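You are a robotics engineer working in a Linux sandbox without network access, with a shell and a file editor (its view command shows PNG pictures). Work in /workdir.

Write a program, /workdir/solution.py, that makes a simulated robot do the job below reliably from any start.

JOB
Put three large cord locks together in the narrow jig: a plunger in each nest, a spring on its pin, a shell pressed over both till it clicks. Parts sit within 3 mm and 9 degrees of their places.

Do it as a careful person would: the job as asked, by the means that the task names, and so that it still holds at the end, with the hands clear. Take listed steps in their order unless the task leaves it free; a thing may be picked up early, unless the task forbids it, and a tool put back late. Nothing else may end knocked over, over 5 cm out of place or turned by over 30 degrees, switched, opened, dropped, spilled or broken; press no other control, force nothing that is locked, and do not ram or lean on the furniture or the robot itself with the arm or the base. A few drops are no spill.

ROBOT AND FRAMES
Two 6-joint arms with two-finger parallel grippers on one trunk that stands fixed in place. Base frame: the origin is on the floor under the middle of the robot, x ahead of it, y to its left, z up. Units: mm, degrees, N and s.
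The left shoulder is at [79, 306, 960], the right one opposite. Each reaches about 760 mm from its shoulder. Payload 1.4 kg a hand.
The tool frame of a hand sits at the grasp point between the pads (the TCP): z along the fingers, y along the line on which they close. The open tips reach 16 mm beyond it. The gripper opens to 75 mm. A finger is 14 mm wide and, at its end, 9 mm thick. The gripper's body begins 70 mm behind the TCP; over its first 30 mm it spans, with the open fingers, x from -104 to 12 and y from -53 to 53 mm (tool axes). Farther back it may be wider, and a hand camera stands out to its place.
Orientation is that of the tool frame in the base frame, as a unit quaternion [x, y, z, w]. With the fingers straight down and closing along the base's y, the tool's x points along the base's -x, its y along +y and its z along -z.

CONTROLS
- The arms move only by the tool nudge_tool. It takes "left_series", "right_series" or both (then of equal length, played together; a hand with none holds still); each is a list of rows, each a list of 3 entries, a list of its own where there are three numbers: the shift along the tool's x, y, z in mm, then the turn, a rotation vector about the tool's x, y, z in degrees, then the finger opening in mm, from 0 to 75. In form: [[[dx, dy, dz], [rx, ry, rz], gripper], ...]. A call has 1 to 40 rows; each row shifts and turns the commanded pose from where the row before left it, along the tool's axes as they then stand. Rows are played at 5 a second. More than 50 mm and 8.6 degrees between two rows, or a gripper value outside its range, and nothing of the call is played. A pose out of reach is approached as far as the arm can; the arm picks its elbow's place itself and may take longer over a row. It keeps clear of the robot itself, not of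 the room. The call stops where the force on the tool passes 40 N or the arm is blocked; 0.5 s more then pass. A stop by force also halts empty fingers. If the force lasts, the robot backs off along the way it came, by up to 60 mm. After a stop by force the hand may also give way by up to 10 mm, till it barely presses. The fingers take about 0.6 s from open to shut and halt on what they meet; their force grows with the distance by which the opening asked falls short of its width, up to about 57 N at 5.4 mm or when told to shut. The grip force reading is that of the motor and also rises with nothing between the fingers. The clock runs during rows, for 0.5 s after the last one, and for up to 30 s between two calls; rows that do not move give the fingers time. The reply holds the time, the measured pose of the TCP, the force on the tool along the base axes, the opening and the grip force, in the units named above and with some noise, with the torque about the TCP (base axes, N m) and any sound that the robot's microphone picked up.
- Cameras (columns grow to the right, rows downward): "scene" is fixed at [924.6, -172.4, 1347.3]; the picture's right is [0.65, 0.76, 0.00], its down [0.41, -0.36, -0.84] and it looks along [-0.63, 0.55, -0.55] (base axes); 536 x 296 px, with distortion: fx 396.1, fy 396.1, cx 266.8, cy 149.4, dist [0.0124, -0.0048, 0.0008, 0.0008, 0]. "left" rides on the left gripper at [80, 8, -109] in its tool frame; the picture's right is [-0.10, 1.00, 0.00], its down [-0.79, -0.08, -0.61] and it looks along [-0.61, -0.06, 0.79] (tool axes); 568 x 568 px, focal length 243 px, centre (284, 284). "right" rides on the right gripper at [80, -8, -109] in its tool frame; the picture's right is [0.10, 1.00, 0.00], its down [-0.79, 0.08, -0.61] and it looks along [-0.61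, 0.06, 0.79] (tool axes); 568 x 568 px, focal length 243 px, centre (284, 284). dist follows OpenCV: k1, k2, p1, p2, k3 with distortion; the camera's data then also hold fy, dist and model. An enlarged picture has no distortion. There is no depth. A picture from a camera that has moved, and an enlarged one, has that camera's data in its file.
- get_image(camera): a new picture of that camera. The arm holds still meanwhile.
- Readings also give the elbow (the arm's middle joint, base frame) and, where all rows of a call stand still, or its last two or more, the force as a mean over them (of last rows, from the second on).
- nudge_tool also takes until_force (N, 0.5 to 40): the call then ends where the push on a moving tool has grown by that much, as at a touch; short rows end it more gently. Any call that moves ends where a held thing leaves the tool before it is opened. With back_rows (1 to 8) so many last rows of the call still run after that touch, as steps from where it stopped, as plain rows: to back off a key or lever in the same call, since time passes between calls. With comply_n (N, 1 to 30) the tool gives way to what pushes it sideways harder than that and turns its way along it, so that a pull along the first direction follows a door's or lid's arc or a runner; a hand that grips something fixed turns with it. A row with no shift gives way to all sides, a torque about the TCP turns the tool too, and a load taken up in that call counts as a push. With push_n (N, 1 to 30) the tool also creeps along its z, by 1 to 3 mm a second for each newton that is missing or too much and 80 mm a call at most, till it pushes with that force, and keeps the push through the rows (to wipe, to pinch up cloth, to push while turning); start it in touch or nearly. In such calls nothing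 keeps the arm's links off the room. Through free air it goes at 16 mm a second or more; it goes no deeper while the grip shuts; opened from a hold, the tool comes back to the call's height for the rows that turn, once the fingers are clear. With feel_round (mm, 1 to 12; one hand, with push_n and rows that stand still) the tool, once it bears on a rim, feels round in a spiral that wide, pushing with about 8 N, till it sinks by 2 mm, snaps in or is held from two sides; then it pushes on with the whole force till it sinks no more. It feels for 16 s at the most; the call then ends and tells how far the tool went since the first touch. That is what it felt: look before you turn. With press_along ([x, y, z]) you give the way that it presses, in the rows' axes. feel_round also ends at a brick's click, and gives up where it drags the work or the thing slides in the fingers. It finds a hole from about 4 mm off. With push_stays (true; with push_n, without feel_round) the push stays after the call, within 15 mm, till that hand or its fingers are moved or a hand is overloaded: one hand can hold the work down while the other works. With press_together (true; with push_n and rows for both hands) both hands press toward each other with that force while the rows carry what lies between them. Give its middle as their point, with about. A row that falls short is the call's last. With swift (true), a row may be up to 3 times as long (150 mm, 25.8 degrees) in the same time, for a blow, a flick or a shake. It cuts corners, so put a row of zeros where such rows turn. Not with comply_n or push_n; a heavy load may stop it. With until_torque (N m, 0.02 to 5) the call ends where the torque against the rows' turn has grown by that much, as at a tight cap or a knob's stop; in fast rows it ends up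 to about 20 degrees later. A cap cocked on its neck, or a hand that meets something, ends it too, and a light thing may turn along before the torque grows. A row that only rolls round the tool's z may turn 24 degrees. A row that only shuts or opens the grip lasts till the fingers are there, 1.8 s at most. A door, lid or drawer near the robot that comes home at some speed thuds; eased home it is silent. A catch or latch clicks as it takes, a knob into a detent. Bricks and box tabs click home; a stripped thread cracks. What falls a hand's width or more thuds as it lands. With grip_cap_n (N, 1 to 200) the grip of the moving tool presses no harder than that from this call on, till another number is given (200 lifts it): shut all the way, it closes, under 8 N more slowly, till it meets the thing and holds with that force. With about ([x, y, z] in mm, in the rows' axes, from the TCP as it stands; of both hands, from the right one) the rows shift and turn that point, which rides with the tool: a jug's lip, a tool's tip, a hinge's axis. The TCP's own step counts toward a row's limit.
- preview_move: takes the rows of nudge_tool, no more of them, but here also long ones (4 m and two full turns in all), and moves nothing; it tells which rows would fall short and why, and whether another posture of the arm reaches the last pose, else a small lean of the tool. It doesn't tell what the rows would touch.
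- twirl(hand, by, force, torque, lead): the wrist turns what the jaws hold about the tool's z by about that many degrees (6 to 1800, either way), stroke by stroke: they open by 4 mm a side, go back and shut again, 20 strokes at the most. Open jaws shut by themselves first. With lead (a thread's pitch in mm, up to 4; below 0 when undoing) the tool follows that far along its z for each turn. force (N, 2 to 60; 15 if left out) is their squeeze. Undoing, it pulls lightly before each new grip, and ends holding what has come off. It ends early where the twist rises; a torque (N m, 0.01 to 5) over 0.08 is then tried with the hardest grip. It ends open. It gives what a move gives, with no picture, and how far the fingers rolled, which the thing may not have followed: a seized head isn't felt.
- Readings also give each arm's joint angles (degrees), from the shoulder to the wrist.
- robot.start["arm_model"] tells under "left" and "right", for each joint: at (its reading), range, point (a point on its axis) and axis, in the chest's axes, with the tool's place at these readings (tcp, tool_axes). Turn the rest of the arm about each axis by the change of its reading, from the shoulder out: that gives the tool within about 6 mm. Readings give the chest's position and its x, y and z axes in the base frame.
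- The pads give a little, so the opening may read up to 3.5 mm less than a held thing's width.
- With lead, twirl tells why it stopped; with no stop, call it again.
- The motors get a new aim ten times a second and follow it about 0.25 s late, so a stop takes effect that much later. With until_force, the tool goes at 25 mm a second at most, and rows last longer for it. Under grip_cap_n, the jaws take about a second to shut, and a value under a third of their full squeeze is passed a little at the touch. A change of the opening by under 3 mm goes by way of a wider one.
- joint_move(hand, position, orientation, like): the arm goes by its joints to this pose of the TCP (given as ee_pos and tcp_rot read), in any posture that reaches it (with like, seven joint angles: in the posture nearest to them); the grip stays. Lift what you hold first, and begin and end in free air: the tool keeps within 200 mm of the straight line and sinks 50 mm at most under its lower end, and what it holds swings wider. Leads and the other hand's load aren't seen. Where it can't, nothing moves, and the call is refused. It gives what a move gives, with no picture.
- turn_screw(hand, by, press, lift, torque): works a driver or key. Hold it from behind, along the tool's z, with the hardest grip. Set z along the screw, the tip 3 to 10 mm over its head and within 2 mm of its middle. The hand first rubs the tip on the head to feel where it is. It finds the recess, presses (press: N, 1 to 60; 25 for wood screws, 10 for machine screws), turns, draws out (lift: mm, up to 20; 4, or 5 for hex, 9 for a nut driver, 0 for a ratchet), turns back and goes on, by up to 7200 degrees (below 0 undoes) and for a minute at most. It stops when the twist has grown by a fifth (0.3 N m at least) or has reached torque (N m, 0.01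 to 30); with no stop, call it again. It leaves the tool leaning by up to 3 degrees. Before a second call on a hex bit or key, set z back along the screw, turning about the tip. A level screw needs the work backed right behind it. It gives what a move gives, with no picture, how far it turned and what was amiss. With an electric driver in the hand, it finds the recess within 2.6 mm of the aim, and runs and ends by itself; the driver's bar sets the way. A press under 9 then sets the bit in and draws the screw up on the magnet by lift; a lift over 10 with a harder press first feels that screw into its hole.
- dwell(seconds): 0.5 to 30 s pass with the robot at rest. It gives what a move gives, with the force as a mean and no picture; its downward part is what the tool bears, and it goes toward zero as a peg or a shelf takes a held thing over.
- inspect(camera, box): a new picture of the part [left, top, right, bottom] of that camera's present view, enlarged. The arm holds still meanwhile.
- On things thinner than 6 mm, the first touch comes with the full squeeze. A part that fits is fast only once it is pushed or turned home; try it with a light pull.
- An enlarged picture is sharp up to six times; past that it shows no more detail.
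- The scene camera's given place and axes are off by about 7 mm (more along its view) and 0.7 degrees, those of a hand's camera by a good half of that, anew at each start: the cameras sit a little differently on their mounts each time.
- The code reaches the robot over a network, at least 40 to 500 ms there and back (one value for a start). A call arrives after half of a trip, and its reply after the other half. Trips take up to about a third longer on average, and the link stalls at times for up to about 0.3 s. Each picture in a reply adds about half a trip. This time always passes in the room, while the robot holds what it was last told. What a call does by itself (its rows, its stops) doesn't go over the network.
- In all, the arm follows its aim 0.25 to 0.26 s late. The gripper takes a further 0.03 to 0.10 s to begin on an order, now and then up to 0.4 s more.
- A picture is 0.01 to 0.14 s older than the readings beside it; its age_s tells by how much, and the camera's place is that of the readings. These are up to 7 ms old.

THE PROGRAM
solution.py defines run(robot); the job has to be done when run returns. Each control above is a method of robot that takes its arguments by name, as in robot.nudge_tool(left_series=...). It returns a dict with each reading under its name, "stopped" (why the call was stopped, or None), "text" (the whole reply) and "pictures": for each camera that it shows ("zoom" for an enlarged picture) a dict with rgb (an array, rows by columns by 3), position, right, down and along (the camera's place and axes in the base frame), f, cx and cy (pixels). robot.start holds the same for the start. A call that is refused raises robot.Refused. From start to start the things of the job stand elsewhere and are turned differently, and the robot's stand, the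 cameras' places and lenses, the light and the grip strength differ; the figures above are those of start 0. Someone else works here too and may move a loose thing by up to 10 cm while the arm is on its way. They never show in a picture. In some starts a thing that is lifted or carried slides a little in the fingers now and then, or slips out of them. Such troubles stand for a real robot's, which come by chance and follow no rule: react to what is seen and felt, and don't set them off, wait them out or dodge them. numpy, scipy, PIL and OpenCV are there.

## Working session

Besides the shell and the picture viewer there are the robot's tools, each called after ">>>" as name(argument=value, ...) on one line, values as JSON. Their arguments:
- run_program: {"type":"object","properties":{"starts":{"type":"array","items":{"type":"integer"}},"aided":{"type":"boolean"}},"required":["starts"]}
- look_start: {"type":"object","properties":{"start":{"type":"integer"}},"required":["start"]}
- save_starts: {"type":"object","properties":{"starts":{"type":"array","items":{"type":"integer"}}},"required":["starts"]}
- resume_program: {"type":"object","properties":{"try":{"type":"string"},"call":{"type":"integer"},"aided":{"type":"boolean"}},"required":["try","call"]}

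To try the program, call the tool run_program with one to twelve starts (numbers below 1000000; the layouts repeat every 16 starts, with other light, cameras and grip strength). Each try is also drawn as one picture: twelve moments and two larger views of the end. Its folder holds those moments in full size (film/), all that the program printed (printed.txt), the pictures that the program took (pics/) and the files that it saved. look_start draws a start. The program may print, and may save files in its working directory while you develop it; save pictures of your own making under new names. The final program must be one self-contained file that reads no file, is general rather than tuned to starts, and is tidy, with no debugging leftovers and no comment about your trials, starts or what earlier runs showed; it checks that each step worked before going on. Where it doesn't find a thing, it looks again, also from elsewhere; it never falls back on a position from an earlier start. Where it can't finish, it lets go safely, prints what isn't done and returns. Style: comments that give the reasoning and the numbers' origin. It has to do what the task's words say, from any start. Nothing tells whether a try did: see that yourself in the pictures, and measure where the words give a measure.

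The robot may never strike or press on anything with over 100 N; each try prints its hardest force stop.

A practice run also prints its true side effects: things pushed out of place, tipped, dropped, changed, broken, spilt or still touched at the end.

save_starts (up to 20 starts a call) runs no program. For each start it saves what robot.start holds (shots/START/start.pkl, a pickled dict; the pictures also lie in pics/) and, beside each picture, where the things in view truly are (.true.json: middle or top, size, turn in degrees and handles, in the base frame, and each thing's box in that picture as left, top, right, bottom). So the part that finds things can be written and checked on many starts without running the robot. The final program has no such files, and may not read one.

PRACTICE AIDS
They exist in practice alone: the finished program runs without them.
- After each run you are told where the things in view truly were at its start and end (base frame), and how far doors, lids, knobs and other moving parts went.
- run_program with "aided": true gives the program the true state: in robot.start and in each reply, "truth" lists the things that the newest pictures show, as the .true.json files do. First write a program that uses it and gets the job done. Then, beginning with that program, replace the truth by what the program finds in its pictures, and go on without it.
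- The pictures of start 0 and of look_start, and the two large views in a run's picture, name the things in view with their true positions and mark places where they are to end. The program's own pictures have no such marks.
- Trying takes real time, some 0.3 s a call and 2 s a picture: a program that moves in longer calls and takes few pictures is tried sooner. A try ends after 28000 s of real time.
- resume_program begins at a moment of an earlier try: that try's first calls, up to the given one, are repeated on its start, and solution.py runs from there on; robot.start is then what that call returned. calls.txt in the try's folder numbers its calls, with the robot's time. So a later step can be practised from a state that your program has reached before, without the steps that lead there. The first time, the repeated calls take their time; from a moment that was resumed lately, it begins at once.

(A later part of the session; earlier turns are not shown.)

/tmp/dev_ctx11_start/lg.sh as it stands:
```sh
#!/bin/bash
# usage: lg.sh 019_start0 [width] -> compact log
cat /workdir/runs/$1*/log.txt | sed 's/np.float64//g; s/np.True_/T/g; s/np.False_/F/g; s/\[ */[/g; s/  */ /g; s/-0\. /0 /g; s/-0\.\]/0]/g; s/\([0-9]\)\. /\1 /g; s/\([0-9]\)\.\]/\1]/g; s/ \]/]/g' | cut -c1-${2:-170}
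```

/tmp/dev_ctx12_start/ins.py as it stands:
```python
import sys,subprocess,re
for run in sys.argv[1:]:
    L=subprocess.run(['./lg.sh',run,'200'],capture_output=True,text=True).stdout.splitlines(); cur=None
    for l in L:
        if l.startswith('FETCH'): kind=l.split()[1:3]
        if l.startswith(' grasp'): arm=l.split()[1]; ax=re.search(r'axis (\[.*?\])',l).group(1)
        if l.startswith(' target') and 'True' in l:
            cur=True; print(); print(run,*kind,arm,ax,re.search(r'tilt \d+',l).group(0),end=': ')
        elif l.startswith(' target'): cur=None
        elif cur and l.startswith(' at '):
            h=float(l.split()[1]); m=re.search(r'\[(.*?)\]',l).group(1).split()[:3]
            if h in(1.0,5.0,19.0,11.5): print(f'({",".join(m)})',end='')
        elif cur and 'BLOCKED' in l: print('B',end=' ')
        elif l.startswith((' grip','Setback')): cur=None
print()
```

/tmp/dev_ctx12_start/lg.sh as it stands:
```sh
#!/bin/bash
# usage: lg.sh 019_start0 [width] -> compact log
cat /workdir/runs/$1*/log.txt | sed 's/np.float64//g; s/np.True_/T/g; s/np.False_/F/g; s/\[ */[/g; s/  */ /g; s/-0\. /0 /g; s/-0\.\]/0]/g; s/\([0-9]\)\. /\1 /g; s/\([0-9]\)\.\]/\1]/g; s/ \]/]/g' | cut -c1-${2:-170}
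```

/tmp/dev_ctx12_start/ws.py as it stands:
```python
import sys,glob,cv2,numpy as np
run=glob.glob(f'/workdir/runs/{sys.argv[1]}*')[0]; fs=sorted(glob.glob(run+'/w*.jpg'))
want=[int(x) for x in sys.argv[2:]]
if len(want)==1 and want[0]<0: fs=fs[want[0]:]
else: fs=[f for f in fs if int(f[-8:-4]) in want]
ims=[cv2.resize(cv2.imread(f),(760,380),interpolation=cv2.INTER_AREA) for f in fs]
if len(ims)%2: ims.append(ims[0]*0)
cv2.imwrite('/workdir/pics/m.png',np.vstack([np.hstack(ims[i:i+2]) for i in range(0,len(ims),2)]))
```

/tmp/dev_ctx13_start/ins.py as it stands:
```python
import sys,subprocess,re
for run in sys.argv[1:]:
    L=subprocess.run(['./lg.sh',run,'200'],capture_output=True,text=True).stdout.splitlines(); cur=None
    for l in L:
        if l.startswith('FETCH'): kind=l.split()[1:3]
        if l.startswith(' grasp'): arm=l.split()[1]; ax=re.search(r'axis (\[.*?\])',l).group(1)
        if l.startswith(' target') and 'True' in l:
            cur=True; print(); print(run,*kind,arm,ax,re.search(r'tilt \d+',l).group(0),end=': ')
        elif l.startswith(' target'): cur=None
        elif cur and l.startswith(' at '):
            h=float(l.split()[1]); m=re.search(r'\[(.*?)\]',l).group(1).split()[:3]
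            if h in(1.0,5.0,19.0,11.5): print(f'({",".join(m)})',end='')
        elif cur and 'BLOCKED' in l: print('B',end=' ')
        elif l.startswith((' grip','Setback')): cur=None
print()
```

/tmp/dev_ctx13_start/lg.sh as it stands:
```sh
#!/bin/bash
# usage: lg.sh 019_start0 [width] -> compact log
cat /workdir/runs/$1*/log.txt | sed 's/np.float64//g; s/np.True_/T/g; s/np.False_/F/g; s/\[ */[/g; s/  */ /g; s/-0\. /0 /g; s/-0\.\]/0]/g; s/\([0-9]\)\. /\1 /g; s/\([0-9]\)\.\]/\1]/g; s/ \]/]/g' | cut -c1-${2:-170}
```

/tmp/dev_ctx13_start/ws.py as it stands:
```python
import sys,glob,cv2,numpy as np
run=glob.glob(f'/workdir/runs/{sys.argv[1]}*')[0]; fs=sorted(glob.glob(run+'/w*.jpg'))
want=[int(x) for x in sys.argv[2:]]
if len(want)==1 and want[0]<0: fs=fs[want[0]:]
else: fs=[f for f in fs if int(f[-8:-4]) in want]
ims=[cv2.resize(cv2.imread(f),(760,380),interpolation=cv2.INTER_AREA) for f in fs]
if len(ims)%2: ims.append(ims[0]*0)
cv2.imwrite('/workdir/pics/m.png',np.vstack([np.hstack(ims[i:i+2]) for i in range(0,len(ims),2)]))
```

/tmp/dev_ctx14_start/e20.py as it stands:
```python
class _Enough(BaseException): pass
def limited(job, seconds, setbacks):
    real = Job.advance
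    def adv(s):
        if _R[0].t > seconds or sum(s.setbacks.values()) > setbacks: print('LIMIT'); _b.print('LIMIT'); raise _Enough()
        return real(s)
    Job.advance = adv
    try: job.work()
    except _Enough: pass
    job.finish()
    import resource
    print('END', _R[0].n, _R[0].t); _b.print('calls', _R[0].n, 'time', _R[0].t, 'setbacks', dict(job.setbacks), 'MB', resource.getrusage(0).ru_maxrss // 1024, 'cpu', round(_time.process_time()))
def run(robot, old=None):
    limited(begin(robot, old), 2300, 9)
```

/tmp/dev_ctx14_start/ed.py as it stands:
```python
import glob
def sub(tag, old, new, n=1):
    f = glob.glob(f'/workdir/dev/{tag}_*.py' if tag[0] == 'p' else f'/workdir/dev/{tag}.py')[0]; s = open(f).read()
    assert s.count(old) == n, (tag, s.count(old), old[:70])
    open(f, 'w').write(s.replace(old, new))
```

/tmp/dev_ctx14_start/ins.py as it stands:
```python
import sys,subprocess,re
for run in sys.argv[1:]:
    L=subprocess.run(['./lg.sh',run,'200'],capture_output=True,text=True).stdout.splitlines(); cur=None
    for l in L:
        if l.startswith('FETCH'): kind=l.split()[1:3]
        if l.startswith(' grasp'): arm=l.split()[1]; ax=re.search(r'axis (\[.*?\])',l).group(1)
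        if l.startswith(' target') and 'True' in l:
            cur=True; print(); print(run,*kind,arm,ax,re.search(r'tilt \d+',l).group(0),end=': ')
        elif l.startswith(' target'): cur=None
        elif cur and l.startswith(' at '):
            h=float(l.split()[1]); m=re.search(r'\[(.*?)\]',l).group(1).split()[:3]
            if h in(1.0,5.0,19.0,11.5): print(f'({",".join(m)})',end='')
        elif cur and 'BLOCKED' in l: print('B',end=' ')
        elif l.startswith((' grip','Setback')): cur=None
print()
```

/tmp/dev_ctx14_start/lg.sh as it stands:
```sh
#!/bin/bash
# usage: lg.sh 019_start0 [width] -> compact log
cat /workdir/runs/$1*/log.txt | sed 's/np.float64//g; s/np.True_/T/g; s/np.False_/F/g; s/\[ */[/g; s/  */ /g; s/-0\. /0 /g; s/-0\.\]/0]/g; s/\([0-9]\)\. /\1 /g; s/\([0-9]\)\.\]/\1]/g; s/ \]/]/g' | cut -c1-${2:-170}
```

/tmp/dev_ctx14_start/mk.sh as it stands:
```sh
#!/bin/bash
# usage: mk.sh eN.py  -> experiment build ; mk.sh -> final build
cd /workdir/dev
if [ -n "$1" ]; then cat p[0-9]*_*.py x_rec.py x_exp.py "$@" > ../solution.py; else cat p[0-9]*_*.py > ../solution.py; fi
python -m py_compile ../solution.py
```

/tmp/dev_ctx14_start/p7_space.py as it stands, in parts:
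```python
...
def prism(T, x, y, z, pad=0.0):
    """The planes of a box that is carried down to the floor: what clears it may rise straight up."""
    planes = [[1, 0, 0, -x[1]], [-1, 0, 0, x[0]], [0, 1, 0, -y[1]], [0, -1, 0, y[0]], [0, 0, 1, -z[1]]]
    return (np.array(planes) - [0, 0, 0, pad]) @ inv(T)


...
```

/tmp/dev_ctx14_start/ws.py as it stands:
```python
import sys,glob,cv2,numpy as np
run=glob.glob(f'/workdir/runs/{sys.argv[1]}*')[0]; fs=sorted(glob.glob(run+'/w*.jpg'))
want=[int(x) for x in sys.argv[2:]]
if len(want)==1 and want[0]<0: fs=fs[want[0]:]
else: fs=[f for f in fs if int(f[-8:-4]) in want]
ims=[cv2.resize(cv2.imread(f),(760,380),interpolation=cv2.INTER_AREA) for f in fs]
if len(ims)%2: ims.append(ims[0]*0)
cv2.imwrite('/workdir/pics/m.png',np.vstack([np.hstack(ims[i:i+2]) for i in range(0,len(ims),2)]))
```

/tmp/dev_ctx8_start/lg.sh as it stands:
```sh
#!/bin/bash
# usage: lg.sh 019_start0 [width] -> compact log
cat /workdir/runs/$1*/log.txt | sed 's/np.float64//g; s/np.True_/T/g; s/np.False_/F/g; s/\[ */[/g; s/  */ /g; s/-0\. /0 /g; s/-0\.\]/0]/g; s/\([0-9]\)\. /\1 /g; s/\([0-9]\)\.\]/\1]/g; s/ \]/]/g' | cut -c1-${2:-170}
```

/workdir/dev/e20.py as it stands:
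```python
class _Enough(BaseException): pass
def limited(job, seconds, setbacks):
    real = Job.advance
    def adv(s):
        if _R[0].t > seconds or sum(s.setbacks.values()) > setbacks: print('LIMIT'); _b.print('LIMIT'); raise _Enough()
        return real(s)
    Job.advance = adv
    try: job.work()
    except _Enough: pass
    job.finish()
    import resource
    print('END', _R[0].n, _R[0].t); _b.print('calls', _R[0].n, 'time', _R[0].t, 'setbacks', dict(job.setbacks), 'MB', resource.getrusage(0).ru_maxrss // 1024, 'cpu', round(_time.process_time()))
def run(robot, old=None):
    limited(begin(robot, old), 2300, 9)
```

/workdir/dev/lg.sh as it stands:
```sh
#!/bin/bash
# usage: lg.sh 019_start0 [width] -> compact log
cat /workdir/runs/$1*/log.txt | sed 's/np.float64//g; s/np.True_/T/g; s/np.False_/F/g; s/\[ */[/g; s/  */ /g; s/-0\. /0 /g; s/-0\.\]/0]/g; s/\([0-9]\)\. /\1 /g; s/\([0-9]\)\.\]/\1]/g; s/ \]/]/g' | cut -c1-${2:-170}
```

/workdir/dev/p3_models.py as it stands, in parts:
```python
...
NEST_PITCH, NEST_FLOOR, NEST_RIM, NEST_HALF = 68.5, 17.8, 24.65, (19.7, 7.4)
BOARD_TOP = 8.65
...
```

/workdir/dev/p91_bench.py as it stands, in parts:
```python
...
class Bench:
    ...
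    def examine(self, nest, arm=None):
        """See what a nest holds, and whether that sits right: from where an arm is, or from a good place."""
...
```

```bash
cd /workdir/dev; pkill -f dump.py; python - <<'E'
from ed import sub
sub('p91', """        slabs = [prism(B, (-110, 110), (-64, 64), (0, BOARD_TOP)), prism(J, (-105.7, 105.7), (-26.2, 26.2), (0, NEST_FLOOR))]
""", """        slabs = [prism(B, (-110, 110), (-64, 64), (0, BOARD_TOP)),
                 prism(J, (-105.7, 105.7), (-26.2, 26.2), (0, NEST_FLOOR))]
""")
E
./mk.sh e20.py; grep -h "gone\|MOVED" ../runs/0{28,29,30,31,32,33,34,35,36}*/log.txt | cut -c1-120 | head -30
```

```text
   gone plunger [-73.7 -36.6  11.4] up [ 0. -0.  1.] doubt 0.0 nest None home False
   gone spring [-109.2 -257.7    9.3] up [ 0.3 -0.3  0.9] doubt 0.0 nest None home False
   MOVED board [ 1.4 -4.   0. ] [ 0.  0. -0.]
   MOVED board [2.4 1.8 0. ] [ 0.   0.  -1.4]
   gone spring [ 133.6 -103.2    2.6] up [0. 1. 0.] doubt 0.0 nest None home False
```

>>> run_program(starts=[33,34])

```text
start 33: the program ran to its end; ended at 1328 s after 580 calls; force stops 0; side effects: none; picture: runs/037_start33/film.png
truly, at the start (base frame, mm): large lock plunger middle [492.0, -93.0, 752.0], turned -177.0 degrees; large lock plunger middle [439.0, -82.0, 752.0], turned -28.0 degrees; large lock plunger middle [609.0, 57.0, 752.0], turned 172.0 degrees; large lock shell middle [391.0, -56.0, 754.0], turned 95.0 degrees; large lock shell middle [516.0, 138.0, 754.0], turned 145.0 degrees; large lock shell middle [489.0, 38.0, 763.0], turned 27.0 degrees; buckle prong half middle [176.0, 226.0, 746.0], turned -53.0 degrees; buckle socket half middle [241.0, 294.0, 746.0], turned -43.0 degrees; lock parts board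 middle [488.0, 47.0, 756.0], turned -45.0 degrees; buckle socket half middle [176.0, 359.0, 746.0], turned -37.0 degrees
truly, at the end (base frame, mm): large lock plunger middle [633.0, 95.0, 770.0], turned -45.0 degrees; large lock spring middle [633.0, 95.0, 781.0], turned -129.0 degrees; large lock shell middle [537.0, 191.0, 779.0], turned 135.0 degrees; large lock shell middle [585.0, 143.0, 779.0], turned 136.0 degrees; large lock shell middle [633.0, 95.0, 779.0], turned -45.0 degrees; leaflet middle [377.0, 625.0, 873.0], turned -45.0 degrees; buckle socket half middle [176.0, 359.0, 746.0], turned -37.0 degrees; buckle socket half middle [241.0, 294.0, 746.0], turned -43.0 degrees; buckle prong half middle [176.0, 226.0, 746.0], turned -53.0 degrees
truly, parts that move: first sideboard drawer slides from 0 (shut) to 300 (open) mm: 0 at the start, 0 to 0 on the way, 0 at the end
[405] Setback: the spring does not lie where it was seen
[580] All three cord locks are put together.
calls 580 time 1327.5 setbacks {2: 1} MB 357 cpu 543

start 34: the program ran to its end; ended at 1188 s after 573 calls; force stops 0; side effects: none; picture: runs/037_start34/film.png
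truly, at the start (base frame, mm): large lock plunger middle [605.0, 43.0, 752.0], turned 38.0 degrees; large lock plunger middle [372.0, 218.0, 752.0], turned -141.0 degrees; large lock plunger middle [494.0, -156.0, 752.0], turned -51.0 degrees; large lock shell middle [418.0, 1.0, 755.0], turned -135.0 degrees; large lock shell middle [565.0, -23.0, 754.0], turned 101.0 degrees; large lock shell middle [341.0, -5.0, 754.0], turned -60.0 degrees; lock parts board middle [453.0, 82.0, 756.0], turned -45.0 degrees; buckle prong half middle [140.0, 261.0, 746.0], turned -53.0 degrees; buckle socket half middle [206.0, 329.0, 746.0], turned -43.0 degrees; buckle socket half middle [141.0, 394.0, 746.0], turned -37.0 degrees
truly, at the end (base frame, mm): large lock spring middle [597.0, 131.0, 781.0], turned 71.0 degrees; large lock plunger middle [597.0, 131.0, 770.0], turned -45.0 degrees; large lock shell middle [597.0, 131.0, 779.0], turned -45.0 degrees; large lock shell middle [550.0, 179.0, 779.0], turned 136.0 degrees; large lock shell middle [502.0, 227.0, 779.0], turned -44.0 degrees; leaflet middle [342.0, 660.0, 873.0], turned -45.0 degrees; buckle socket half middle [141.0, 394.0, 746.0], turned -37.0 degrees; buckle socket half middle [206.0, 329.0, 746.0], turned -43.0 degrees; buckle prong half middle [140.0, 261.0, 746.0], turned -53.0 degrees
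truly, parts that move: first sideboard drawer slides from 0 (shut) to 300 (open) mm: 0 at the start, 0 to 0 on the way, 0 at the end; first sideboard door turns from 0 (shut) to 88 (open) degrees: 0 at the start, 0 to 0 on the way, 0 at the end
[322] Setback: the grip is not as wide as the spring
[573] All three cord locks are put together.
calls 573 time 1188.2 setbacks {1: 1} MB 278 cpu 380
```

```bash
cd /workdir/dev; cat > br.sh <<'E'
#!/bin/bash
./lg.sh $1 ${2:-125} | grep "BLOCK\|Setb\|FETCH\|grasp\|target\|MOVED\|found\|gone\|review\|PUT\|survey\|examine.*F, " | sed 's/ rough False//; s/ stroke None//; s/ nest None home False//; s/ cpu 0//' | awk '/grasp/{g=$0; next} {if(g)print g; g=""; print}'
E
chmod +x br.sh; ./br.sh 037_start33; python ins.py 037_start33 037_start34; ./lg.sh 037_start34 150 | grep -B22 -A22 "Setback"
```

```text
survey 11 [588 143 740] board [0.2 -138.3 0] leaflet [11 215.1 0] cpu 15
review t=12
 found shell [7.3 -143.6 22.7] up [-0.1 0 1] doubt 0.0
 found shell [-44.4 -53.4 14] up [0.1 0 1] doubt 0.2
 found shell [4.8 -280.2 14.1] up [0.1 0 1] doubt 0.0
 found plunger [101.7 -234.7 11.4] up [0 0 1] doubt 1.7
 found plunger [78.2 -44.6 11.4] up [0 0 1] doubt 1.4
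 found spring [105.7 25.3 26.2] up [0 0 1] doubt 0.0
 found spring [-46.3 -125.1 17] up [0 0 1] doubt 0.0
 found spring [-99.5 -138.1 17] up [0 0 1] doubt 0.1
 found spring [99.1 36.8 8.4] up [0 0 1] doubt 0.0
 found spring [-47.3 -24.6 8.5] up [0 0 1] doubt 0.0
FETCH plunger 0 t=156 call 50
 grasp left cost 2.4 (seat 0.1) [101.8 -234.7 11.9] axis [0 1 0] tilt 33
 target t=199 final True [-68.5 0 29.8] up [0 0 1] tilt 32
FETCH spring 0 t=237 call 88
 grasp left cost 0.0 (seat 0.0) [-46.2 -124.8 16.9] axis [1 0.2 0] tilt 18
 target t=264 final True [-68.4 0.1 41.1] up [0 0 1] tilt 19
 BLOCKED
 BLOCKED
 BLOCKED
 BLOCKED
 BLOCKED
FETCH shell 0 t=446 call 191
 grasp left cost 1.6 (seat 1.2) [4.6 -280.2 14] axis [0 -1 0] tilt 29
 target t=480 final True [-68.4 -0.4 38.7] up [0 0 1] tilt 37
FETCH plunger 1 t=534 call 236
 grasp left cost 4.0 (seat 0.2) [78.4 -44.5 11.4] axis [0 -1 0] tilt 42
 target t=574 final True [0 0 29.8] up [0 0 1] tilt 41
FETCH plunger 2 t=619 call 277
review t=619
 gone spring [-47.3 -24.6 8.5] up [0 0 1] doubt 0.0
 found plunger [57.5 -265.5 11.4] up [0 0 1] doubt 0.5
 grasp left cost 0.6 (seat 0.3) [56.7 -264.6 11.7] axis [0 -1 0] tilt 39
 target t=802 final True [68.5 0 29.8] up [0 0 1] tilt 38
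FETCH spring 1 t=854 call 354
 grasp left cost 0.1 (seat 0.1) [-99.6 -138.2 17.1] axis [1 0.2 0] tilt 24
 target t=895 final True [-0.3 0 41.1] up [0 0 1] tilt 24
FETCH spring 2 t=951 call 399
 grasp left cost 3.1 (seat 0.3) [105.7 25.3 26.2] axis [0.3 0.9 0] tilt 42
Setback: the spring does not lie where it was seen
review t=967
FETCH spring 2 t=974 call 426
 grasp left cost 23.8 (seat 0.3) [100.1 36.6 8.2] axis [-0.9 0.5 0] tilt 42 rough True cpu 2
 target t=1040 final True [68.5 -0.1 41.4] up [0 0 1] tilt 35
FETCH shell 1 t=1077 call 460
 grasp left cost 2.8 (seat 1.5) [-44.5 -53.2 13.8] axis [0 -1 0] tilt 38
 target t=1120 final True [-0.4 -0.2 39] up [0 0 1] tilt 45
FETCH shell 2 t=1186 call 510
 grasp left cost 6.1 (seat 1.8) [7.6 -143.7 22.7] axis [0 1 0] tilt 32
 target t=1230 final True [67.9 -0.4 39.3] up [0 0 1] tilt 39
review t=1290

037_start33 plunger 0 left [0 1 0] tilt 32: (0.6,0.3,1.3)
037_start33 spring 0 left [1 0.2 0] tilt 19: (0,0.4,2.3)B (0.1,0.1,4.4)B (1.3,0.6,4.4)B (-0.5,-0.3,4.2)B (0.2,-0.9,3.1)B (-1,0.2,-0.5)
037_start33 shell 0 left [0 -1 0] tilt 37: (1.1,0.3,0.4)(1,0.1,-0.4)
037_start33 plunger 1 left [0 -1 0] tilt 41: (0.6,0.3,1.3)
037_start33 plunger 2 left [0 -1 0] tilt 38: (0.9,0.4,2.2)
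037_start33 spring 1 left [1 0.2 0] tilt 24: (-0.5,-0.4,0.6)
037_start33 spring 2 left [-0.9 0.5 0] tilt 35: (0.1,0,0.4)
037_start33 shell 1 left [0 -1 0] tilt 45: (0.6,0.6,0.5)(-0.7,-0.1,0.1)
037_start33 shell 2 left [0 1 0] tilt 39: (-0.4,0,0.4)(-0.6,-0.1,1.1)
037_start34 plunger 0 left [0 1 0] tilt 17: (-0.1,0.5,1.4)
037_start34 spring 0 left [1 -0.2 0] tilt 18: (-0.1,-0.3,3.9)B (-0.4,-0.6,-0.4)
037_start34 shell 0 left [0 -1 0] tilt 24: (0.4,0,1.9)(-0.8,-0.9,0.3)
037_start34 plunger 1 left [1 0 0] tilt 33: (0.4,0.5,0.7)
037_start34 plunger 2 left [0 -1 0] tilt 35: (0.2,0.1,0.4)
037_start34 spring 1 left [0.6 0.8 0] tilt 29: (1.7,0.7,2)
037_start34 spring 1 left [1 0 0] tilt 44: (0.5,1.1,0.4)
037_start34 spring 2 left [-0.9 0.5 0] tilt 31: (-0.9,-0.3,-1.5)
037_start34 shell 1 left [0 -1 0] tilt 45: (-0.3,-0.8,0.8)(-0.3,-0.4,0.7)
037_start34 shell 2 left [0 -1 0] tilt 27: (0.5,0.3,0.1)(1.1,0.7,0.7)
 grip 290 12.8 12.8 
 obs 293 jigo85 brdo99 fngs98 m-1.1-0.0
 seek shell 0.36 [7.3 0.3 -9.6 -2.1 5.7 0.9] cpu 0.7
 seek plunger 0.99 [-0.3 0.1 -4.2 0.1 -0.4 0] cpu 0.6
 obs 293 jigo85 brdo99 fngs98 pls88 plo98 m-1.1-0.0
 spring? False [0 0 0 0 0 0 0]
 examine 293 1 [('plunger', True, False, '[-0.3 0.1 -0.3]')]
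review t=600
 note 309 cpu 11 unsure set()
 found spring [16.3 41.8 2.6] up [0 1 0] doubt 0.0 nest None home False
FETCH spring 1 t=610 call 309
 grasp left cost 15.5 (seat 0.0) [16.3 41.8 2.6] axis [1 0 0] tilt 18 rough False stroke None cpu 17
 fix 311 left 0.95
 obs 315 jigo92 brdo- fngs92 m-1.0+0.8
 obs 315 spo100 sps100
 confirm 315 spring [16.4 41.8 2.5] up [0 1 0] doubt 0.0 nest None home False moved [0 -0.1 0]
 grasp left cost 15.6 (seat 0.0) [16.4 41.8 2.5] axis [1 0 0] tilt 18 rough False stroke None cpu 0
 obs 318 jigo95 brdo- fngs85 sps100 spo100 m-0.9+0.6
 at 7.8 miss [-1.4 0.3 -1.7 -0.3 0.1 -1.3] side 0.7 F2 n1 
 obs 321 jigo93 brdo- fngs73 sps99 spo99 m-0.9+0.5
 at 0.0 miss [-1.4 0.4 -1.8 -0.1 -0.2 -1.4] side 0.8 F2 n1 
 grip 322 0 0.0 
Setback: the grip is not as wide as the spring
FETCH spring 1 t=675 call 323
 grasp left cost 21.7 (seat 0.0) [16.4 41.9 2.4] axis [1 0 0] tilt 18 rough False stroke None cpu 17
 fix 325 left 0.96
 obs 329 jigo93 brdo- fngs92 m-0.8+0.6
 obs 329 spo100 sps89 | sp [-1.1 -1.5 -0.2] [0 0 -5.1]
 confirm 329 spring [17.2 45.5 2.5] up [0 1 0] doubt 0.0 nest None home False moved [3.2 2 0]
 grasp left cost 17.1 (seat 0.0) [17.2 45.5 2.5] axis [1 0 0] tilt 30 rough False stroke None cpu 0
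 fix 331 left 0.96
 obs 334 jigo93 brdo- fngs77 sps99 spo94 m-0.7+0.0
 at 8.3 miss [-1 0.9 -1.1 0.4 0.4 -0.1] side 0.6 F2 n1 
 obs 337 jigo92 brdo- fngs75 sps85 spo99 m-0.7+0.3
 at 0.0 miss [-1.4 0 -0.8 0 0.4 -0.2] side 0.8 F2 n1 
 grip 338 0 3.8 
 obs 341 jigo93 brdo- fngs85 sps98 spo100 | sp [-1.3 0 -0.3] [-0.2 3.1 -0.2] m-0.6+0.3
 target t=720 final False [-80 71 2.6] up [0 1 0] tilt 33 cpu 0
 fix 343 left 0.96
 obs 345 jigo- brdo- fngs90 sps100 spo100 m-0.6-0.0
 obs 348 jigo- brdo- fngs84 sps100 spo96 m-0.6-0.0
 at 5.0 miss [0.2 -0.7 0.6 -0.3 0.1 -0.4] side -0.6 F2 n1 
 slide 349 [0 0 -5.2] [-0.4 -0.2 2.9] None
 grip 350 12.8 12.8 
 obs 355 jigo88 brdo- fngs93 m-0.6+0.2
```

```bash
cd /workdir/dev; ./lg.sh 037_start33 150 | sed -n '/FETCH spring 0/,/FETCH shell 0/p' | grep -v "^ fix"; ./lg.sh 037_start34 150 | sed -n '/FETCH spring 1/,/examine 293/p' | grep -v "^ fix"
```

```text
FETCH spring 0 t=237 call 88
 grasp left cost 0.0 (seat 0.0) [-46.3 -125.1 17] axis [1 0.2 0] tilt 18 rough False stroke None cpu 1
 obs 94 jigo- brdo90 fngs0 m-2.9+0.6
 obs 94 spo100 sps98
 confirm 94 spring [-46.2 -124.8 16.9] up [0 0 1] doubt 0.0 nest None home False moved [0.3 0.1 -0.1]
 grasp left cost 0.0 (seat 0.0) [-46.2 -124.8 16.9] axis [1 0.2 0] tilt 18 rough False stroke None cpu 0
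 obs 97 jigo- brdo89 fngs0 sps100 spo100 m-3.1+0.1
 at 13.1 miss [0.8 -0.6 -1.1 -0.1 -0.1 -0.4] side 0.5 F1 n1 
 obs 100 jigo- brdo87 fngs0 sps74 spo100 m-3.1+0.2
 at 0.0 miss [0.1 0.5 -0.3 -0.2 -0.2 -0.4] side 0.4 F2 n1 
 grip 101 0 3.7 
 obs 104 jigo- brdo92 fngs0 sps- spo100 m-3.0+0.1
 target t=264 final True [-68.4 0.1 41.1] up [0 0 1] tilt 19 cpu 0
 obs 108 jigo93 brdo88 fngs88 pls97 plo78 sps- spo82 m-3.1-0.0
 obs 111 jigo93 brdo86 fngs88 pls98 plo78 sps- spo95 m-3.1-0.1
 at 12.3 miss [0.6 -0.7 -0.5 0.8 -0.2 -0.7] side -1.0 F-0 n1 
 obs 114 jigo92 brdo85 fngs91 pls97 plo77 sps- spo86 m-3.1+0.0
 at 12.3 miss [0.2 -0.9 -0.4 0.5 0.1 -0.7] side -0.8 F0 n1 
 obs 119 jigo93 brdo85 fngs93 pls98 plo77 sps- spo94 m-3.1-0.2
 at 12.3 miss [-0.7 -0.1 0.1 0.5 0.1 -0.6] side 0.3 F0 n3 
 obs 122 jigo93 brdo85 fngs89 m-3.2-0.1
 at 5.0 miss [0 0.4 2.3 0.6 -0.1 -0.6] side 0.4 F2 n1 
 BLOCKED
 obs 126 jigo92 brdo86 fngs86 pls96 plo78 sps- spo93 m-3.2-0.2
 at 12.3 miss [-0.3 0.4 0.9 0.5 0.1 -0.5] side 0.5 F0 n1 
 obs 133 jigo92 brdo86 fngs91 pls95 plo81 sps- spo93 m-3.2-0.3
 at 12.3 miss [-0.6 -1.4 -0.3 0.5 -0.1 -0.5] side -0.8 F0 n5 
 obs 142 jigo93 brdo86 fngs86 pls95 plo81 sps- spo89 m-3.2-0.3
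 at 12.3 miss [-0.1 -1 -0.4 0.4 0 -0.5] side -0.8 F0 n7 
 obs 147 jigo92 brdo85 fngs89 pls96 plo76 sps- spo93 m-3.2-0.3
 at 12.3 miss [-0.5 -0.4 -0.3 0.3 0.1 -0.4] side -0.1 F1 n3 
 obs 150 jigo93 brdo86 fngs92 m-3.3-0.1
 at 5.0 miss [0.1 0.1 4.4 0.3 -0.1 -0.4] side 0.0 F6 n1 
 BLOCKED
 obs 154 jigo92 brdo86 fngs89 pls97 plo78 sps- spo93 m-3.2+0.0
 at 12.3 miss [-1.5 -0.6 -0.1 0.4 -0.2 -0.3] side 0.3 F-1 n1 
 obs 157 jigo92 brdo86 fngs92 pls98 plo80 sps- spo95 m-3.2-0.3
 at 12.3 miss [-1.1 -0.8 -0.6 0.2 0.1 -0.4] side -0.1 F-0 n1 
 obs 160 jigo94 brdo85 fngs92 m-3.2-0.3
 at 5.0 miss [1.3 0.6 4.4 0.6 -0.6 -0.4] side -0.2 F5 n1 
 BLOCKED
 obs 164 jigo92 brdo87 fngs90 pls99 plo80 sps- spo94 m-3.2-0.2
 at 12.3 miss [-0.2 -0.6 -0.5 0.2 0 -0.5] side -0.4 F-0 n1 
 obs 167 jigo93 brdo85 fngs89 m-3.3-0.2
 at 5.0 miss [-0.5 -0.3 4.2 0.2 -0.1 -0.4] side 0.1 F6 n1 
 BLOCKED
 obs 172 jigo92 brdo86 fngs92 pls99 plo80 sps- spo100 m-3.3-0.2
 at 12.3 miss [-0.3 -1.3 -0.3 0.3 -0.1 -0.5] side -0.9 F1 n2 
 obs 177 jigo92 brdo86 fngs90 pls99 plo81 sps- spo93 m-3.3+0.1
 at 12.3 miss [0.8 0 0.1 0.3 -0.1 -0.5] side -0.5 F0 n3 
 obs 180 jigo92 brdo85 fngs90 m-3.4+0.0
 at 5.0 miss [0.2 -0.9 3.1 0.2 -0.2 -0.5] side -0.8 F3 n1 
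 BLOCKED
 obs 184 jigo92 brdo86 fngs89 pls97 plo78 sps- spo84 | sp [-0.4 0 -1.5] [0 0 0] m-3.3-0.3
 at 12.3 miss [-1.1 -0.3 1.5 0.3 -0.1 -0.6] side 0.3 F0 n1 
 obs 187 jigo92 brdo85 fngs87 m-3.3+0.2
 at 5.0 miss [-1 0.2 -0.5 0.1 0 -0.5] side 0.7 F1 n1 
 grip 188 12.7 12.9 
 obs 191 jigo91 brdo94 fngs88 m-3.3+0.1
 seek shell 0.38 [-0.5 -0.2 -4.5 0.1 0.8 0.2] cpu 0.7
 seek plunger 0.77 [0.1 -0.4 -4.7 0 -0.2 0.3] cpu 0.6
 obs 191 jigo91 brdo94 fngs88 pls96 plo77 m-3.3+0.1
 spring? True [0.99 1 1 0.07 0.04 0.01 0]
 examine 191 0 [('plunger', True, False, '[0.1 -0.4 -0.7]'), ('spring', True, False, '[0.1 -0.4 -0.7]')]
FETCH shell 0 t=446 call 191
FETCH spring 1 t=508 call 245
 grasp left cost 0.2 (seat 0.0) [171 -202.6 8.4] axis [0.6 0.8 0] tilt 30 rough False stroke None cpu 0
 obs 251 jigo- brdo- fngs89 m-0.9+0.0
 obs 251 spo100 sps97
 confirm 251 spring [170.4 -202.5 8.3] up [0 0 1] doubt 0.0 nest None home False moved [-0.3 0.5 -0.1]
 grasp left cost 0.2 (seat 0.0) [170.4 -202.5 8.3] axis [0.6 0.8 0] tilt 30 rough False stroke None cpu 0
 obs 255 jigo- brdo- fngs88 sps100 spo100 m-0.9-0.1
 at 13.9 miss [-0.8 -0.4 0.5 0 -0.1 -0.1] side -0.4 F1 n2 
 obs 258 jigo- brdo- fngs79 sps96 spo100 m-0.9-0.3
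 at 0.0 miss [-0.2 -0.4 0 0.2 0.5 -0.1] side -0.4 F1 n1 
 grip 259 0 3.8 
 obs 262 jigo- brdo- fngs94 sps- spo100 | sp [-1.5 0 -2.5] [0 0 0] m-0.9+0.0
 target t=536 final True [0.4 -0.1 41.2] up [0 0 1] tilt 29 cpu 0
 obs 266 jigo86 brdo99 fngs95 pls90 plo99 sps- spo71 | sp [1.2 0 1.7] [0 0 0] m-1.0-0.2
 obs 269 jigo87 brdo99 fngs98 pls90 plo97 sps99 spo99 | sp [-0.9 0 -1.3] [0 0 0] m-1.0-0.3
 at 12.3 miss [0 -1.7 2.6 0 0.2 -0.1] side -1.5 F1 n1 
 obs 276 jigo87 brdo99 fngs97 pls87 plo97 sps98 spo74 | sp [2.5 0 4.5] [0 0 0] m-1.0-0.3
 at 12.3 miss [0.4 -0.3 -4.9 0.1 0.1 0] side -0.4 F2 n5 
 obs 280 jigo87 brdo99 fngs97 pls89 plo98 sps100 spo82 | sp [-2.1 0 -3.2] [0 0 0] m-1.1-0.3
 at 12.3 miss [0.1 0 4 0 0.4 0.2] side -0.1 F0 n2 
 obs 286 jigo88 brdo99 fngs97 pls87 plo98 sps87 spo79 | sp [0.8 0 1.7] [0 0 0] m-1.1-0.3
 at 12.3 miss [0.5 0 -1 0.2 0.1 0.1] side -0.3 F1 n4 
 obs 289 jigo86 brdo99 fngs97 m-1.1-0.1
 at 5.0 miss [1.7 0.7 2 0.2 -0.1 0.1] side -0.3 F4 n1 
 grip 290 12.8 12.8 
 obs 293 jigo85 brdo99 fngs98 m-1.1-0.0
 seek shell 0.36 [7.3 0.3 -9.6 -2.1 5.7 0.9] cpu 0.7
 seek plunger 0.99 [-0.3 0.1 -4.2 0.1 -0.4 0] cpu 0.6
 obs 293 jigo85 brdo99 fngs98 pls88 plo98 m-1.1-0.0
 spring? False [0 0 0 0 0 0 0]
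 examine 293 1 [('plunger', True, False, '[-0.3 0.1 -0.3]')]
FETCH spring 1 t=610 call 309
 grasp left cost 15.5 (seat 0.0) [16.3 41.8 2.6] axis [1 0 0] tilt 18 rough False stroke None cpu 17
 obs 315 jigo92 brdo- fngs92 m-1.0+0.8
 obs 315 spo100 sps100
 confirm 315 spring [16.4 41.8 2.5] up [0 1 0] doubt 0.0 nest None home False moved [0 -0.1 0]
 grasp left cost 15.6 (seat 0.0) [16.4 41.8 2.5] axis [1 0 0] tilt 18 rough False stroke None cpu 0
 obs 318 jigo95 brdo- fngs85 sps100 spo100 m-0.9+0.6
 at 7.8 miss [-1.4 0.3 -1.7 -0.3 0.1 -1.3] side 0.7 F2 n1 
 obs 321 jigo93 brdo- fngs73 sps99 spo99 m-0.9+0.5
 at 0.0 miss [-1.4 0.4 -1.8 -0.1 -0.2 -1.4] side 0.8 F2 n1 
 grip 322 0 0.0 
Setback: the grip is not as wide as the spring
FETCH spring 1 t=675 call 323
 grasp left cost 21.7 (seat 0.0) [16.4 41.9 2.4] axis [1 0 0] tilt 18 rough False stroke None cpu 17
 obs 329 jigo93 brdo- fngs92 m-0.8+0.6
 obs 329 spo100 sps89 | sp [-1.1 -1.5 -0.2] [0 0 -5.1]
 confirm 329 spring [17.2 45.5 2.5] up [0 1 0] doubt 0.0 nest None home False moved [3.2 2 0]
 grasp left cost 17.1 (seat 0.0) [17.2 45.5 2.5] axis [1 0 0] tilt 30 rough False stroke None cpu 0
 obs 334 jigo93 brdo- fngs77 sps99 spo94 m-0.7+0.0
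 at 8.3 miss [-1 0.9 -1.1 0.4 0.4 -0.1] side 0.6 F2 n1 
 obs 337 jigo92 brdo- fngs75 sps85 spo99 m-0.7+0.3
 at 0.0 miss [-1.4 0 -0.8 0 0.4 -0.2] side 0.8 F2 n1 
 grip 338 0 3.8 
 obs 341 jigo93 brdo- fngs85 sps98 spo100 | sp [-1.3 0 -0.3] [-0.2 3.1 -0.2] m-0.6+0.3
 target t=720 final False [-80 71 2.6] up [0 1 0] tilt 33 cpu 0
 obs 345 jigo- brdo- fngs90 sps100 spo100 m-0.6-0.0
 obs 348 jigo- brdo- fngs84 sps100 spo96 m-0.6-0.0
 at 5.0 miss [0.2 -0.7 0.6 -0.3 0.1 -0.4] side -0.6 F2 n1 
 slide 349 [0 0 -5.2] [-0.4 -0.2 2.9] None
 grip 350 12.8 12.8 
 obs 355 jigo88 brdo- fngs93 m-0.6+0.2
 obs 355 spo100 sps95 | sp [-1 -0.1 -0.4] [0 0 -0.4]
 confirm 355 spring [-80 69.4 2.2] up [0 1 0] doubt 0.0 nest None home False moved [0.1 -0.6 -1.2]
FETCH spring 1 t=740 call 355
 grasp left cost 5.5 (seat 0.0) [-80 69.4 2.2] axis [1 0 0] tilt 51 rough False stroke None cpu 0
 obs 361 jigo82 brdo- fngs87 m-0.5-0.1
 obs 361 spo100 sps97 | sp [2.6 -1.4 -0.4] [0 0.1 5.9]
 confirm 361 spring [-80.4 69.1 2.2] up [0 1 0] doubt 0.0 nest None home False moved [-0.5 0.1 -0.1]
 grasp left cost 5.5 (seat 0.0) [-80.4 69.1 2.2] axis [1 0 0] tilt 51 rough False stroke None cpu 0
 obs 364 jigo88 brdo- fngs83 sps100 spo100 m-0.6+0.0
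 at 9.0 miss [-3.5 0.4 -0.2 -0.3 -0.2 0.5] side -0.6 F3 n1 
 obs 367 jigo59 brdo- fngs75 sps100 spo100 m-0.6-0.3
 at 9.0 miss [-1.2 -0.6 -0.4 0 0.1 0.5] side -0.8 F4 n1 
 obs 370 jigo72 brdo- fngs79 sps93 spo100 m-0.6-0.1
 at 0.0 miss [-2.2 -0.1 0.1 0.1 0.4 0.5] side -0.7 F3 n1 
 BLOCKED
 obs 374 jigo59 brdo- fngs77 sps100 spo100 m-0.6-0.1
 at 9.0 miss [0 -1.1 0.3 0 -0.1 0.8] side -1.1 F2 n1 
 obs 377 jigo60 brdo- fngs79 sps99 spo100 m-0.6-0.5
 at 9.0 miss [0 -0.5 0.7 0.3 0.3 0.6] side -0.7 F2 n1 
 obs 380 jigo63 brdo- fngs77 sps91 spo98 m-0.7-0.1
 at 0.0 miss [-1.5 -0.1 -1 0.3 -0.1 0.6] side -0.1 F6 n1 
 grip 381 0 3.6 
 obs 384 jigo63 brdo- fngs87 sps93 spo97 | sp [-2.8 -0.1 -1.9] [0 -5.5 0.1] m-0.6+0.1
 target t=786 final True [-0.4 0 41.3] up [0 0 -1] tilt 44 cpu 0
 obs 389 jigo90 brdo100 fngs93 pls88 plo100 sps98 spo89 | sp [-0.1 0.2 1.1] [0 -2.1 0] m-0.6-0.1
 obs 392 jigo90 brdo100 fngs94 pls88 plo96 sps96 spo95 | sp [-0.9 0 0.3] [0 -1.7 0] m-0.6-0.4
 at 12.3 miss [-2 -1 -1.2 0.9 1.7 -0.5] side 0.8 F2 n1 
 obs 395 jigo90 brdo100 fngs96 pls87 plo90 sps99 spo59 | sp [-0.6 0 0.2] [-0.1 -2.2 -0.1] m-0.7-0.3
 seek spring 0.62 [1.1 -0.1 1.5 -0.7 12.2 -0.6] cpu 0.7
 at 12.3 miss [-1.3 0.6 0.3 1.3 1.8 -0.1] side 1.4 F2 n1 
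 obs 399 jigo91 brdo100 fngs93 pls89 plo98 sps100 spo82 m-0.7-0.5
 at 12.3 miss [-0.2 0.3 1.3 -1.4 -0.7 0.3] side 0.4 F2 n2 
 obs 402 jigo90 brdo95 fngs91 m-0.8-0.3
 at 5.0 miss [0.5 1.1 0.4 -1 -1.1 0.4] side 0.3 F2 n1 
 grip 403 12.6 12.7 
 obs 406 jigo91 brdo100 fngs92 m-0.9-0.6
 seek shell 0.22 [7.2 -1.1 -7.6 2 -19.8 1.3] cpu 0.7
 seek plunger 0.97 [0.3 -0.1 -4.7 -0.2 -1.8 0] cpu 0.9
 obs 406 jigo91 brdo100 fngs92 pls93 plo92 m-0.9-0.6
 spring? None [1 0.99 0.98 0.01 0 0.71 0.94]
 obs 410 jigo95 brdo- fngs93 m-0.8+0.6
 seek shell 0.28 [4 0.2 -5.6 1.8 0 -1] cpu 0.8
 seek plunger 0.92 [0.3 -0.2 -4.4 0 0.3 0.2] cpu 0.8
 obs 410 jigo95 brdo- fngs94 pls95 plo92 m-0.8+0.6
 spring? True [0.99 0.98 0.98 0.01 0.02 0 0]
 examine 410 1 [('plunger', True, False, '[0.3 -0.2 -0.4]'), ('spring', True, False, '[0.4 -0.2 -0.4]')]
 examine 410 1 [('plunger', True, False, '[0.3 -0.2 -0.4]'), ('spring', True, False, '[0.4 -0.2 -0.4]')]
FETCH spring 2 t=843 call 410
 grasp left cost 26.7 (seat 0.0) [72.5 31.2 8.4] axis [-0.9 0.3 0] tilt 20 rough True stroke None cpu 22
 obs 416 jigo92 brdo- fngs0 m-0.8+0.5
 obs 416 spo100 sps99
 confirm 416 spring [72.4 31.6 8.3] up [0 0 1] doubt 0.0 nest None home False moved [0.2 0.3 -0.1]
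 grasp left cost 22.5 (seat 0.0) [72.4 31.6 8.3] axis [-0.9 0.5 0] tilt 35 rough True stroke None cpu 5
 obs 421 jigo94 brdo- fngs79 sps100 spo- m-0.8+0.3
 at 14.7 miss [-2.2 -0.6 -0.5 0.2 0.1 0] side 1.1 F2 n1 
 obs 424 jigo95 brdo- fngs78 sps100 spo- m-0.8+0.3
 at 14.7 miss [-0.6 0.6 -0.1 0.2 0.2 0] side 0.8 F1 n1 
 obs 427 jigo95 brdo- fngs83 sps- spo- m-0.8+0.4
 at 0.0 miss [-1.8 -0.8 0 0.4 0 -0.1] side 0.8 F2 n1 
 grip 428 0 3.8 
 obs 431 jigo95 brdo- fngs91 sps100 spo97 m-0.7+0.3
 target t=908 final True [68.2 0.1 41.3] up [0 0 1] tilt 31 cpu 0
 obs 435 jigo89 brdo- fngs93 pls89 plo97 sps- spo100 m-0.8+0.1
 obs 439 jigo87 brdo- fngs95 pls88 plo98 sps93 spo89 m-0.9-0.2
 at 12.3 miss [-0.1 -0.6 1.5 -0.3 1.3 0.1] side -0.5 F0 n2 
 obs 446 jigo88 brdo- fngs93 pls87 plo97 sps100 spo91 | sp [0.1 0 0.1] [-0.1 2.2 -0.2] m-1.0-0.3
 at 12.3 miss [-0.2 0.3 -0.2 -0.2 2.3 0.4] side 0.4 F1 n5 
 obs 449 jigo90 brdo- fngs94 m-1.0-0.1
 at 5.0 miss [-0.9 -0.3 -1.5 0.7 0.6 0.3] side 0.2 F2 n1 
 grip 450 12.8 12.6 
 obs 453 jigo89 brdo- fngs90 m-1.0-0.0
 seek shell 0.16 [4.6 -0.4 -9.8 0.2 -20.9 -2.1] cpu 0.6
 seek plunger 0.97 [-0.4 -0.1 -4.1 0.2 0.1 -0.1] cpu 0.6
 obs 453 jigo89 brdo- fngs90 pls94 plo95 m-1.0-0.0
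 spring? True [1 1 1 0.18 0.19 0.01 0.01]
 examine 453 2 [('plunger', True, False, '[-0.4 -0.1 -0.1]'), ('spring', True, False, '[-0.3 -0.1 -0.1]')]
FETCH shell 1 t=956 call 453
 grasp left cost 2.2 (seat 1.1) [155.4 -132.8 14] axis [0 -1 0] tilt 37 rough False stroke None cpu 0
 obs 459 jigo- brdo100 fngs82 m-1.0+0.1
 obs 459 sho99 shs100 | sh [-0.4 0.1 0] [6.2 1.2 0]
 confirm 459 shell [155 -133 14.1] up [0.1 0 1] doubt 0.0 nest None home False moved [-0.4 0.2 0]
 grasp left cost 2.3 (seat 1.1) [155 -133 14.1] axis [0 -1 0] tilt 39 rough False stroke None cpu 0
 obs 462 jigo- brdo100 fngs87 shs100 sho99 m-1.1-0.1
 at 23.3 miss [-3.5 0.7 -0.7 -0.2 -1.1 0.7] side -1.3 F-0 n1 
 obs 466 jigo- brdo100 fngs86 shs100 sho98 m-1.1-0.1
 at 23.3 miss [-1.2 0.5 -0.1 0.1 -0.8 0.3] side -0.4 F2 n2 
 obs 469 jigo- brdo85 fngs84 shs100 sho74 m-1.1+0.3
 at 0.0 miss [-2 0.4 -1.2 0.2 -0.9 0.1] side -0.4 F1 n1 
 grip 470 0 11.5 
 obs 473 jigo- brdo- fngs85 shs100 sho81 m-1.1-0.0
 target t=992 final True [0.4 -0.2 39] up [0 0 1] tilt 45 cpu 0
 obs 477 jigo94 brdo98 fngs97 pls95 plo96 shs99 sho88 m-1.1-0.3
 spring? True [1 1 1 0 0 0.4 0.17]
 obs 480 jigo94 brdo98 fngs97 pls96 plo96 shs98 sho86 m-1.2-0.2
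 spring? True [0.99 0.99 0.98 0 0 0.1 0.11]
 at 27.4 miss [0.1 -0.3 1.5 0.4 -1.2 0] side -0.3 F1 n1 
 obs 484 jigo94 brdo97 fngs95 pls95 plo96 shs99 sho88 m-1.2-0.2
 spring? True [0.99 0.99 0.98 0 0 0.17 0.18]
 at 27.4 miss [0.4 0 1.7 -0.4 0.4 0.1] side -0.3 F2 n2 
 obs 488 jigo94 brdo97 fngs97 pls93 plo94 shs99 sho95 m-1.2-0.3
 spring? True [0.94 0.94 0.97 0.01 0.07 0.06 0.04]
 at 27.4 miss [0.3 -0.5 -0.8 0 -0.4 0] side -0.5 F2 n2 
 obs 491 jigo95 brdo98 fngs98 shs99 sho95 m-1.2-0.3
 at 19.0 miss [-0.3 -0.8 0.8 -0.3 0.3 0] side -0.5 F1 n1 
 obs 494 jigo95 brdo98 fngs98 shs99 sho96 m-1.2-0.2
 at 11.5 miss [-0.3 -0.4 0.7 0 0.4 0] side -0.2 F-0 n1 
 obs 497 jigo94 brdo98 fngs93 shs97 sho99 m-1.2-0.2
 at 4.0 miss [-0.5 -0.6 -0.9 -0.1 0.1 0] side -0.2 F3 n1 
 slide 498 [0 0 -1.6] [-2.6 0.7 2.6] None
 bear 499 10 [-1.1 0.7 8] snap
 bear 500 0 [-4.8 0.8 2.6] None
 grip 501 20.5 20.5 
 obs 504 jigo90 brdo98 fngs93 m-1.3-0.3
 seek shell 0.96 [0.1 0.2 -4.3 -0.3 -1.1 0.4] cpu 0.6
 obs 504 jigo92 brdo98 fngs93 shs98 sho96 m-1.3-0.2
 examine 504 1 [('shell', True, True, '[0.1 0.2 -0.3]'), ('plunger', True, False, '[0.2 -0.1 -0.4]'), ('spring', True, False, '[0.4 -0.2 -0.4]')]
FETCH shell 2 t=1054 call 504
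 grasp left cost 3.1 (seat 1.1) [33.6 -220 14] axis [0 -1 0] tilt 13 rough False stroke None cpu 0
 obs 510 jigo- brdo96 fngs93 m-1.2+0.5
 obs 510 sho100 shs100 | sh [-0.3 -0.1 0.7] [9.1 -8.7 -1.3]
 confirm 510 shell [33.5 -220.3 14.8] up [0.2 0 1] doubt 0.0 nest None home False moved [-0.3 -0.1 0.7]
 grasp left cost 3.1 (seat 1.1) [33.5 -220.3 14.8] axis [0 -1 0] tilt 14 rough False stroke None cpu 0
 obs 513 jigo- brdo96 fngs97 shs100 sho100 m-1.2-0.0
 at 22.9 miss [0.1 -1.4 -1.6 0.6 -0.2 0] side 0.5 F1 n1 
 obs 516 jigo- brdo94 fngs93 shs98 sho99 m-1.2+0.0
 at 0.0 miss [0.2 -0.8 -1.1 -0.4 0.1 0.1] side 0.5 F1 n1 
 grip 517 0 11.6 
 obs 520 jigo- brdo100 fngs97 shs100 sho98 m-1.1+0.0
 target t=1085 final True [68.2 -0.1 39.3] up [0 0 1] tilt 27 cpu 0
 obs 524 jigo88 brdo- fngs98 pls94 plo97 shs100 sho100 m-1.2-0.2
 spring? True [0.99 1 1 0.11 0.18 0.09 0.08]
 obs 527 jigo85 brdo- fngs98 pls92 plo94 shs99 sho100 m-1.2-0.0
 spring? None [0 0 0 0 0 0.09 0.04]
 at 27.4 miss [-1.8 -1.5 -0.3 0.2 0.3 -0.2] side -0.5 F1 n1 
 obs 531 jigo85 brdo- fngs100 pls92 plo84 shs99 sho99 | sh [1 0 1.1] [-0.1 0.3 0.2] m-1.3-0.2
 spring? None [0 0 0 0.11 0.01 0 0.12]
 at 27.4 miss [-1.1 0.3 -0.5 0.5 0.4 -0.3] side 0.8 F0 n2 
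 obs 540 jigo86 brdo- fngs100 pls92 plo97 shs100 sho98 m-1.3+0.1
 spring? None [0 0 0 0.21 0.02 0.02 0.23]
 at 27.4 miss [0.2 0.2 -0.7 0.8 0 -0.4] side 0.1 F1 n7 
 obs 543 jigo87 brdo- fngs100 shs99 sho99 m-1.3-0.0
 at 19.0 miss [0.5 0.3 0.1 0.7 0.6 -0.5] side 0.0 F1 n1 
 obs 546 jigo87 brdo- fngs98 shs99 sho98 m-1.3-0.1
 at 11.5 miss [1.1 0.7 0.7 0.8 0.5 -0.5] side 0.1 F1 n1 
 obs 549 jigo84 brdo- fngs99 shs100 sho99 m-1.3+0.1
 at 4.0 miss [-0.5 -0.1 -1.1 0.8 0.8 -0.5] side 0.1 F1 n1 
 slide 550 [0 0 -1.4] [2.5 -0.7 2.2] None
 bear 551 10 [-1.3 -0.1 7.1] snap
 bear 552 0 [-10.4 2.9 0.5] None
 grip 553 20.5 20.6 
 obs 556 jigo87 brdo- fngs92 m-1.3+0.1
 seek shell 1.0 [-0.4 -0.1 -4.1 -0.1 -0.9 -0.2] cpu 0.8
 obs 556 jigo89 brdo- fngs92 shs99 sho100 m-1.3+0.1
 examine 556 2 [('shell', True, True, '[-0.4 -0.1 -0.1]'), ('plunger', True, False, '[-0.5 -0.1 -0.2]'), ('spring', True, False, '[-0.3 -0.1 -0.1]')]
review t=1162
 note 572 cpu 8 unsure set()
All three cord locks are put together.
END 573 1188.2
```

```bash
cd /workdir/dev; export OMP_NUM_THREADS=1; (timeout 1500 python dump.py 037_start33 200 > /tmp/d33.txt 2>&1 &);  (timeout 1500 python dump.py 037_start34 300 > /tmp/d34.txt 2>&1 &); python ws.py 037_start33 97 100 104 119 150 187
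```

```text
(no output)
```

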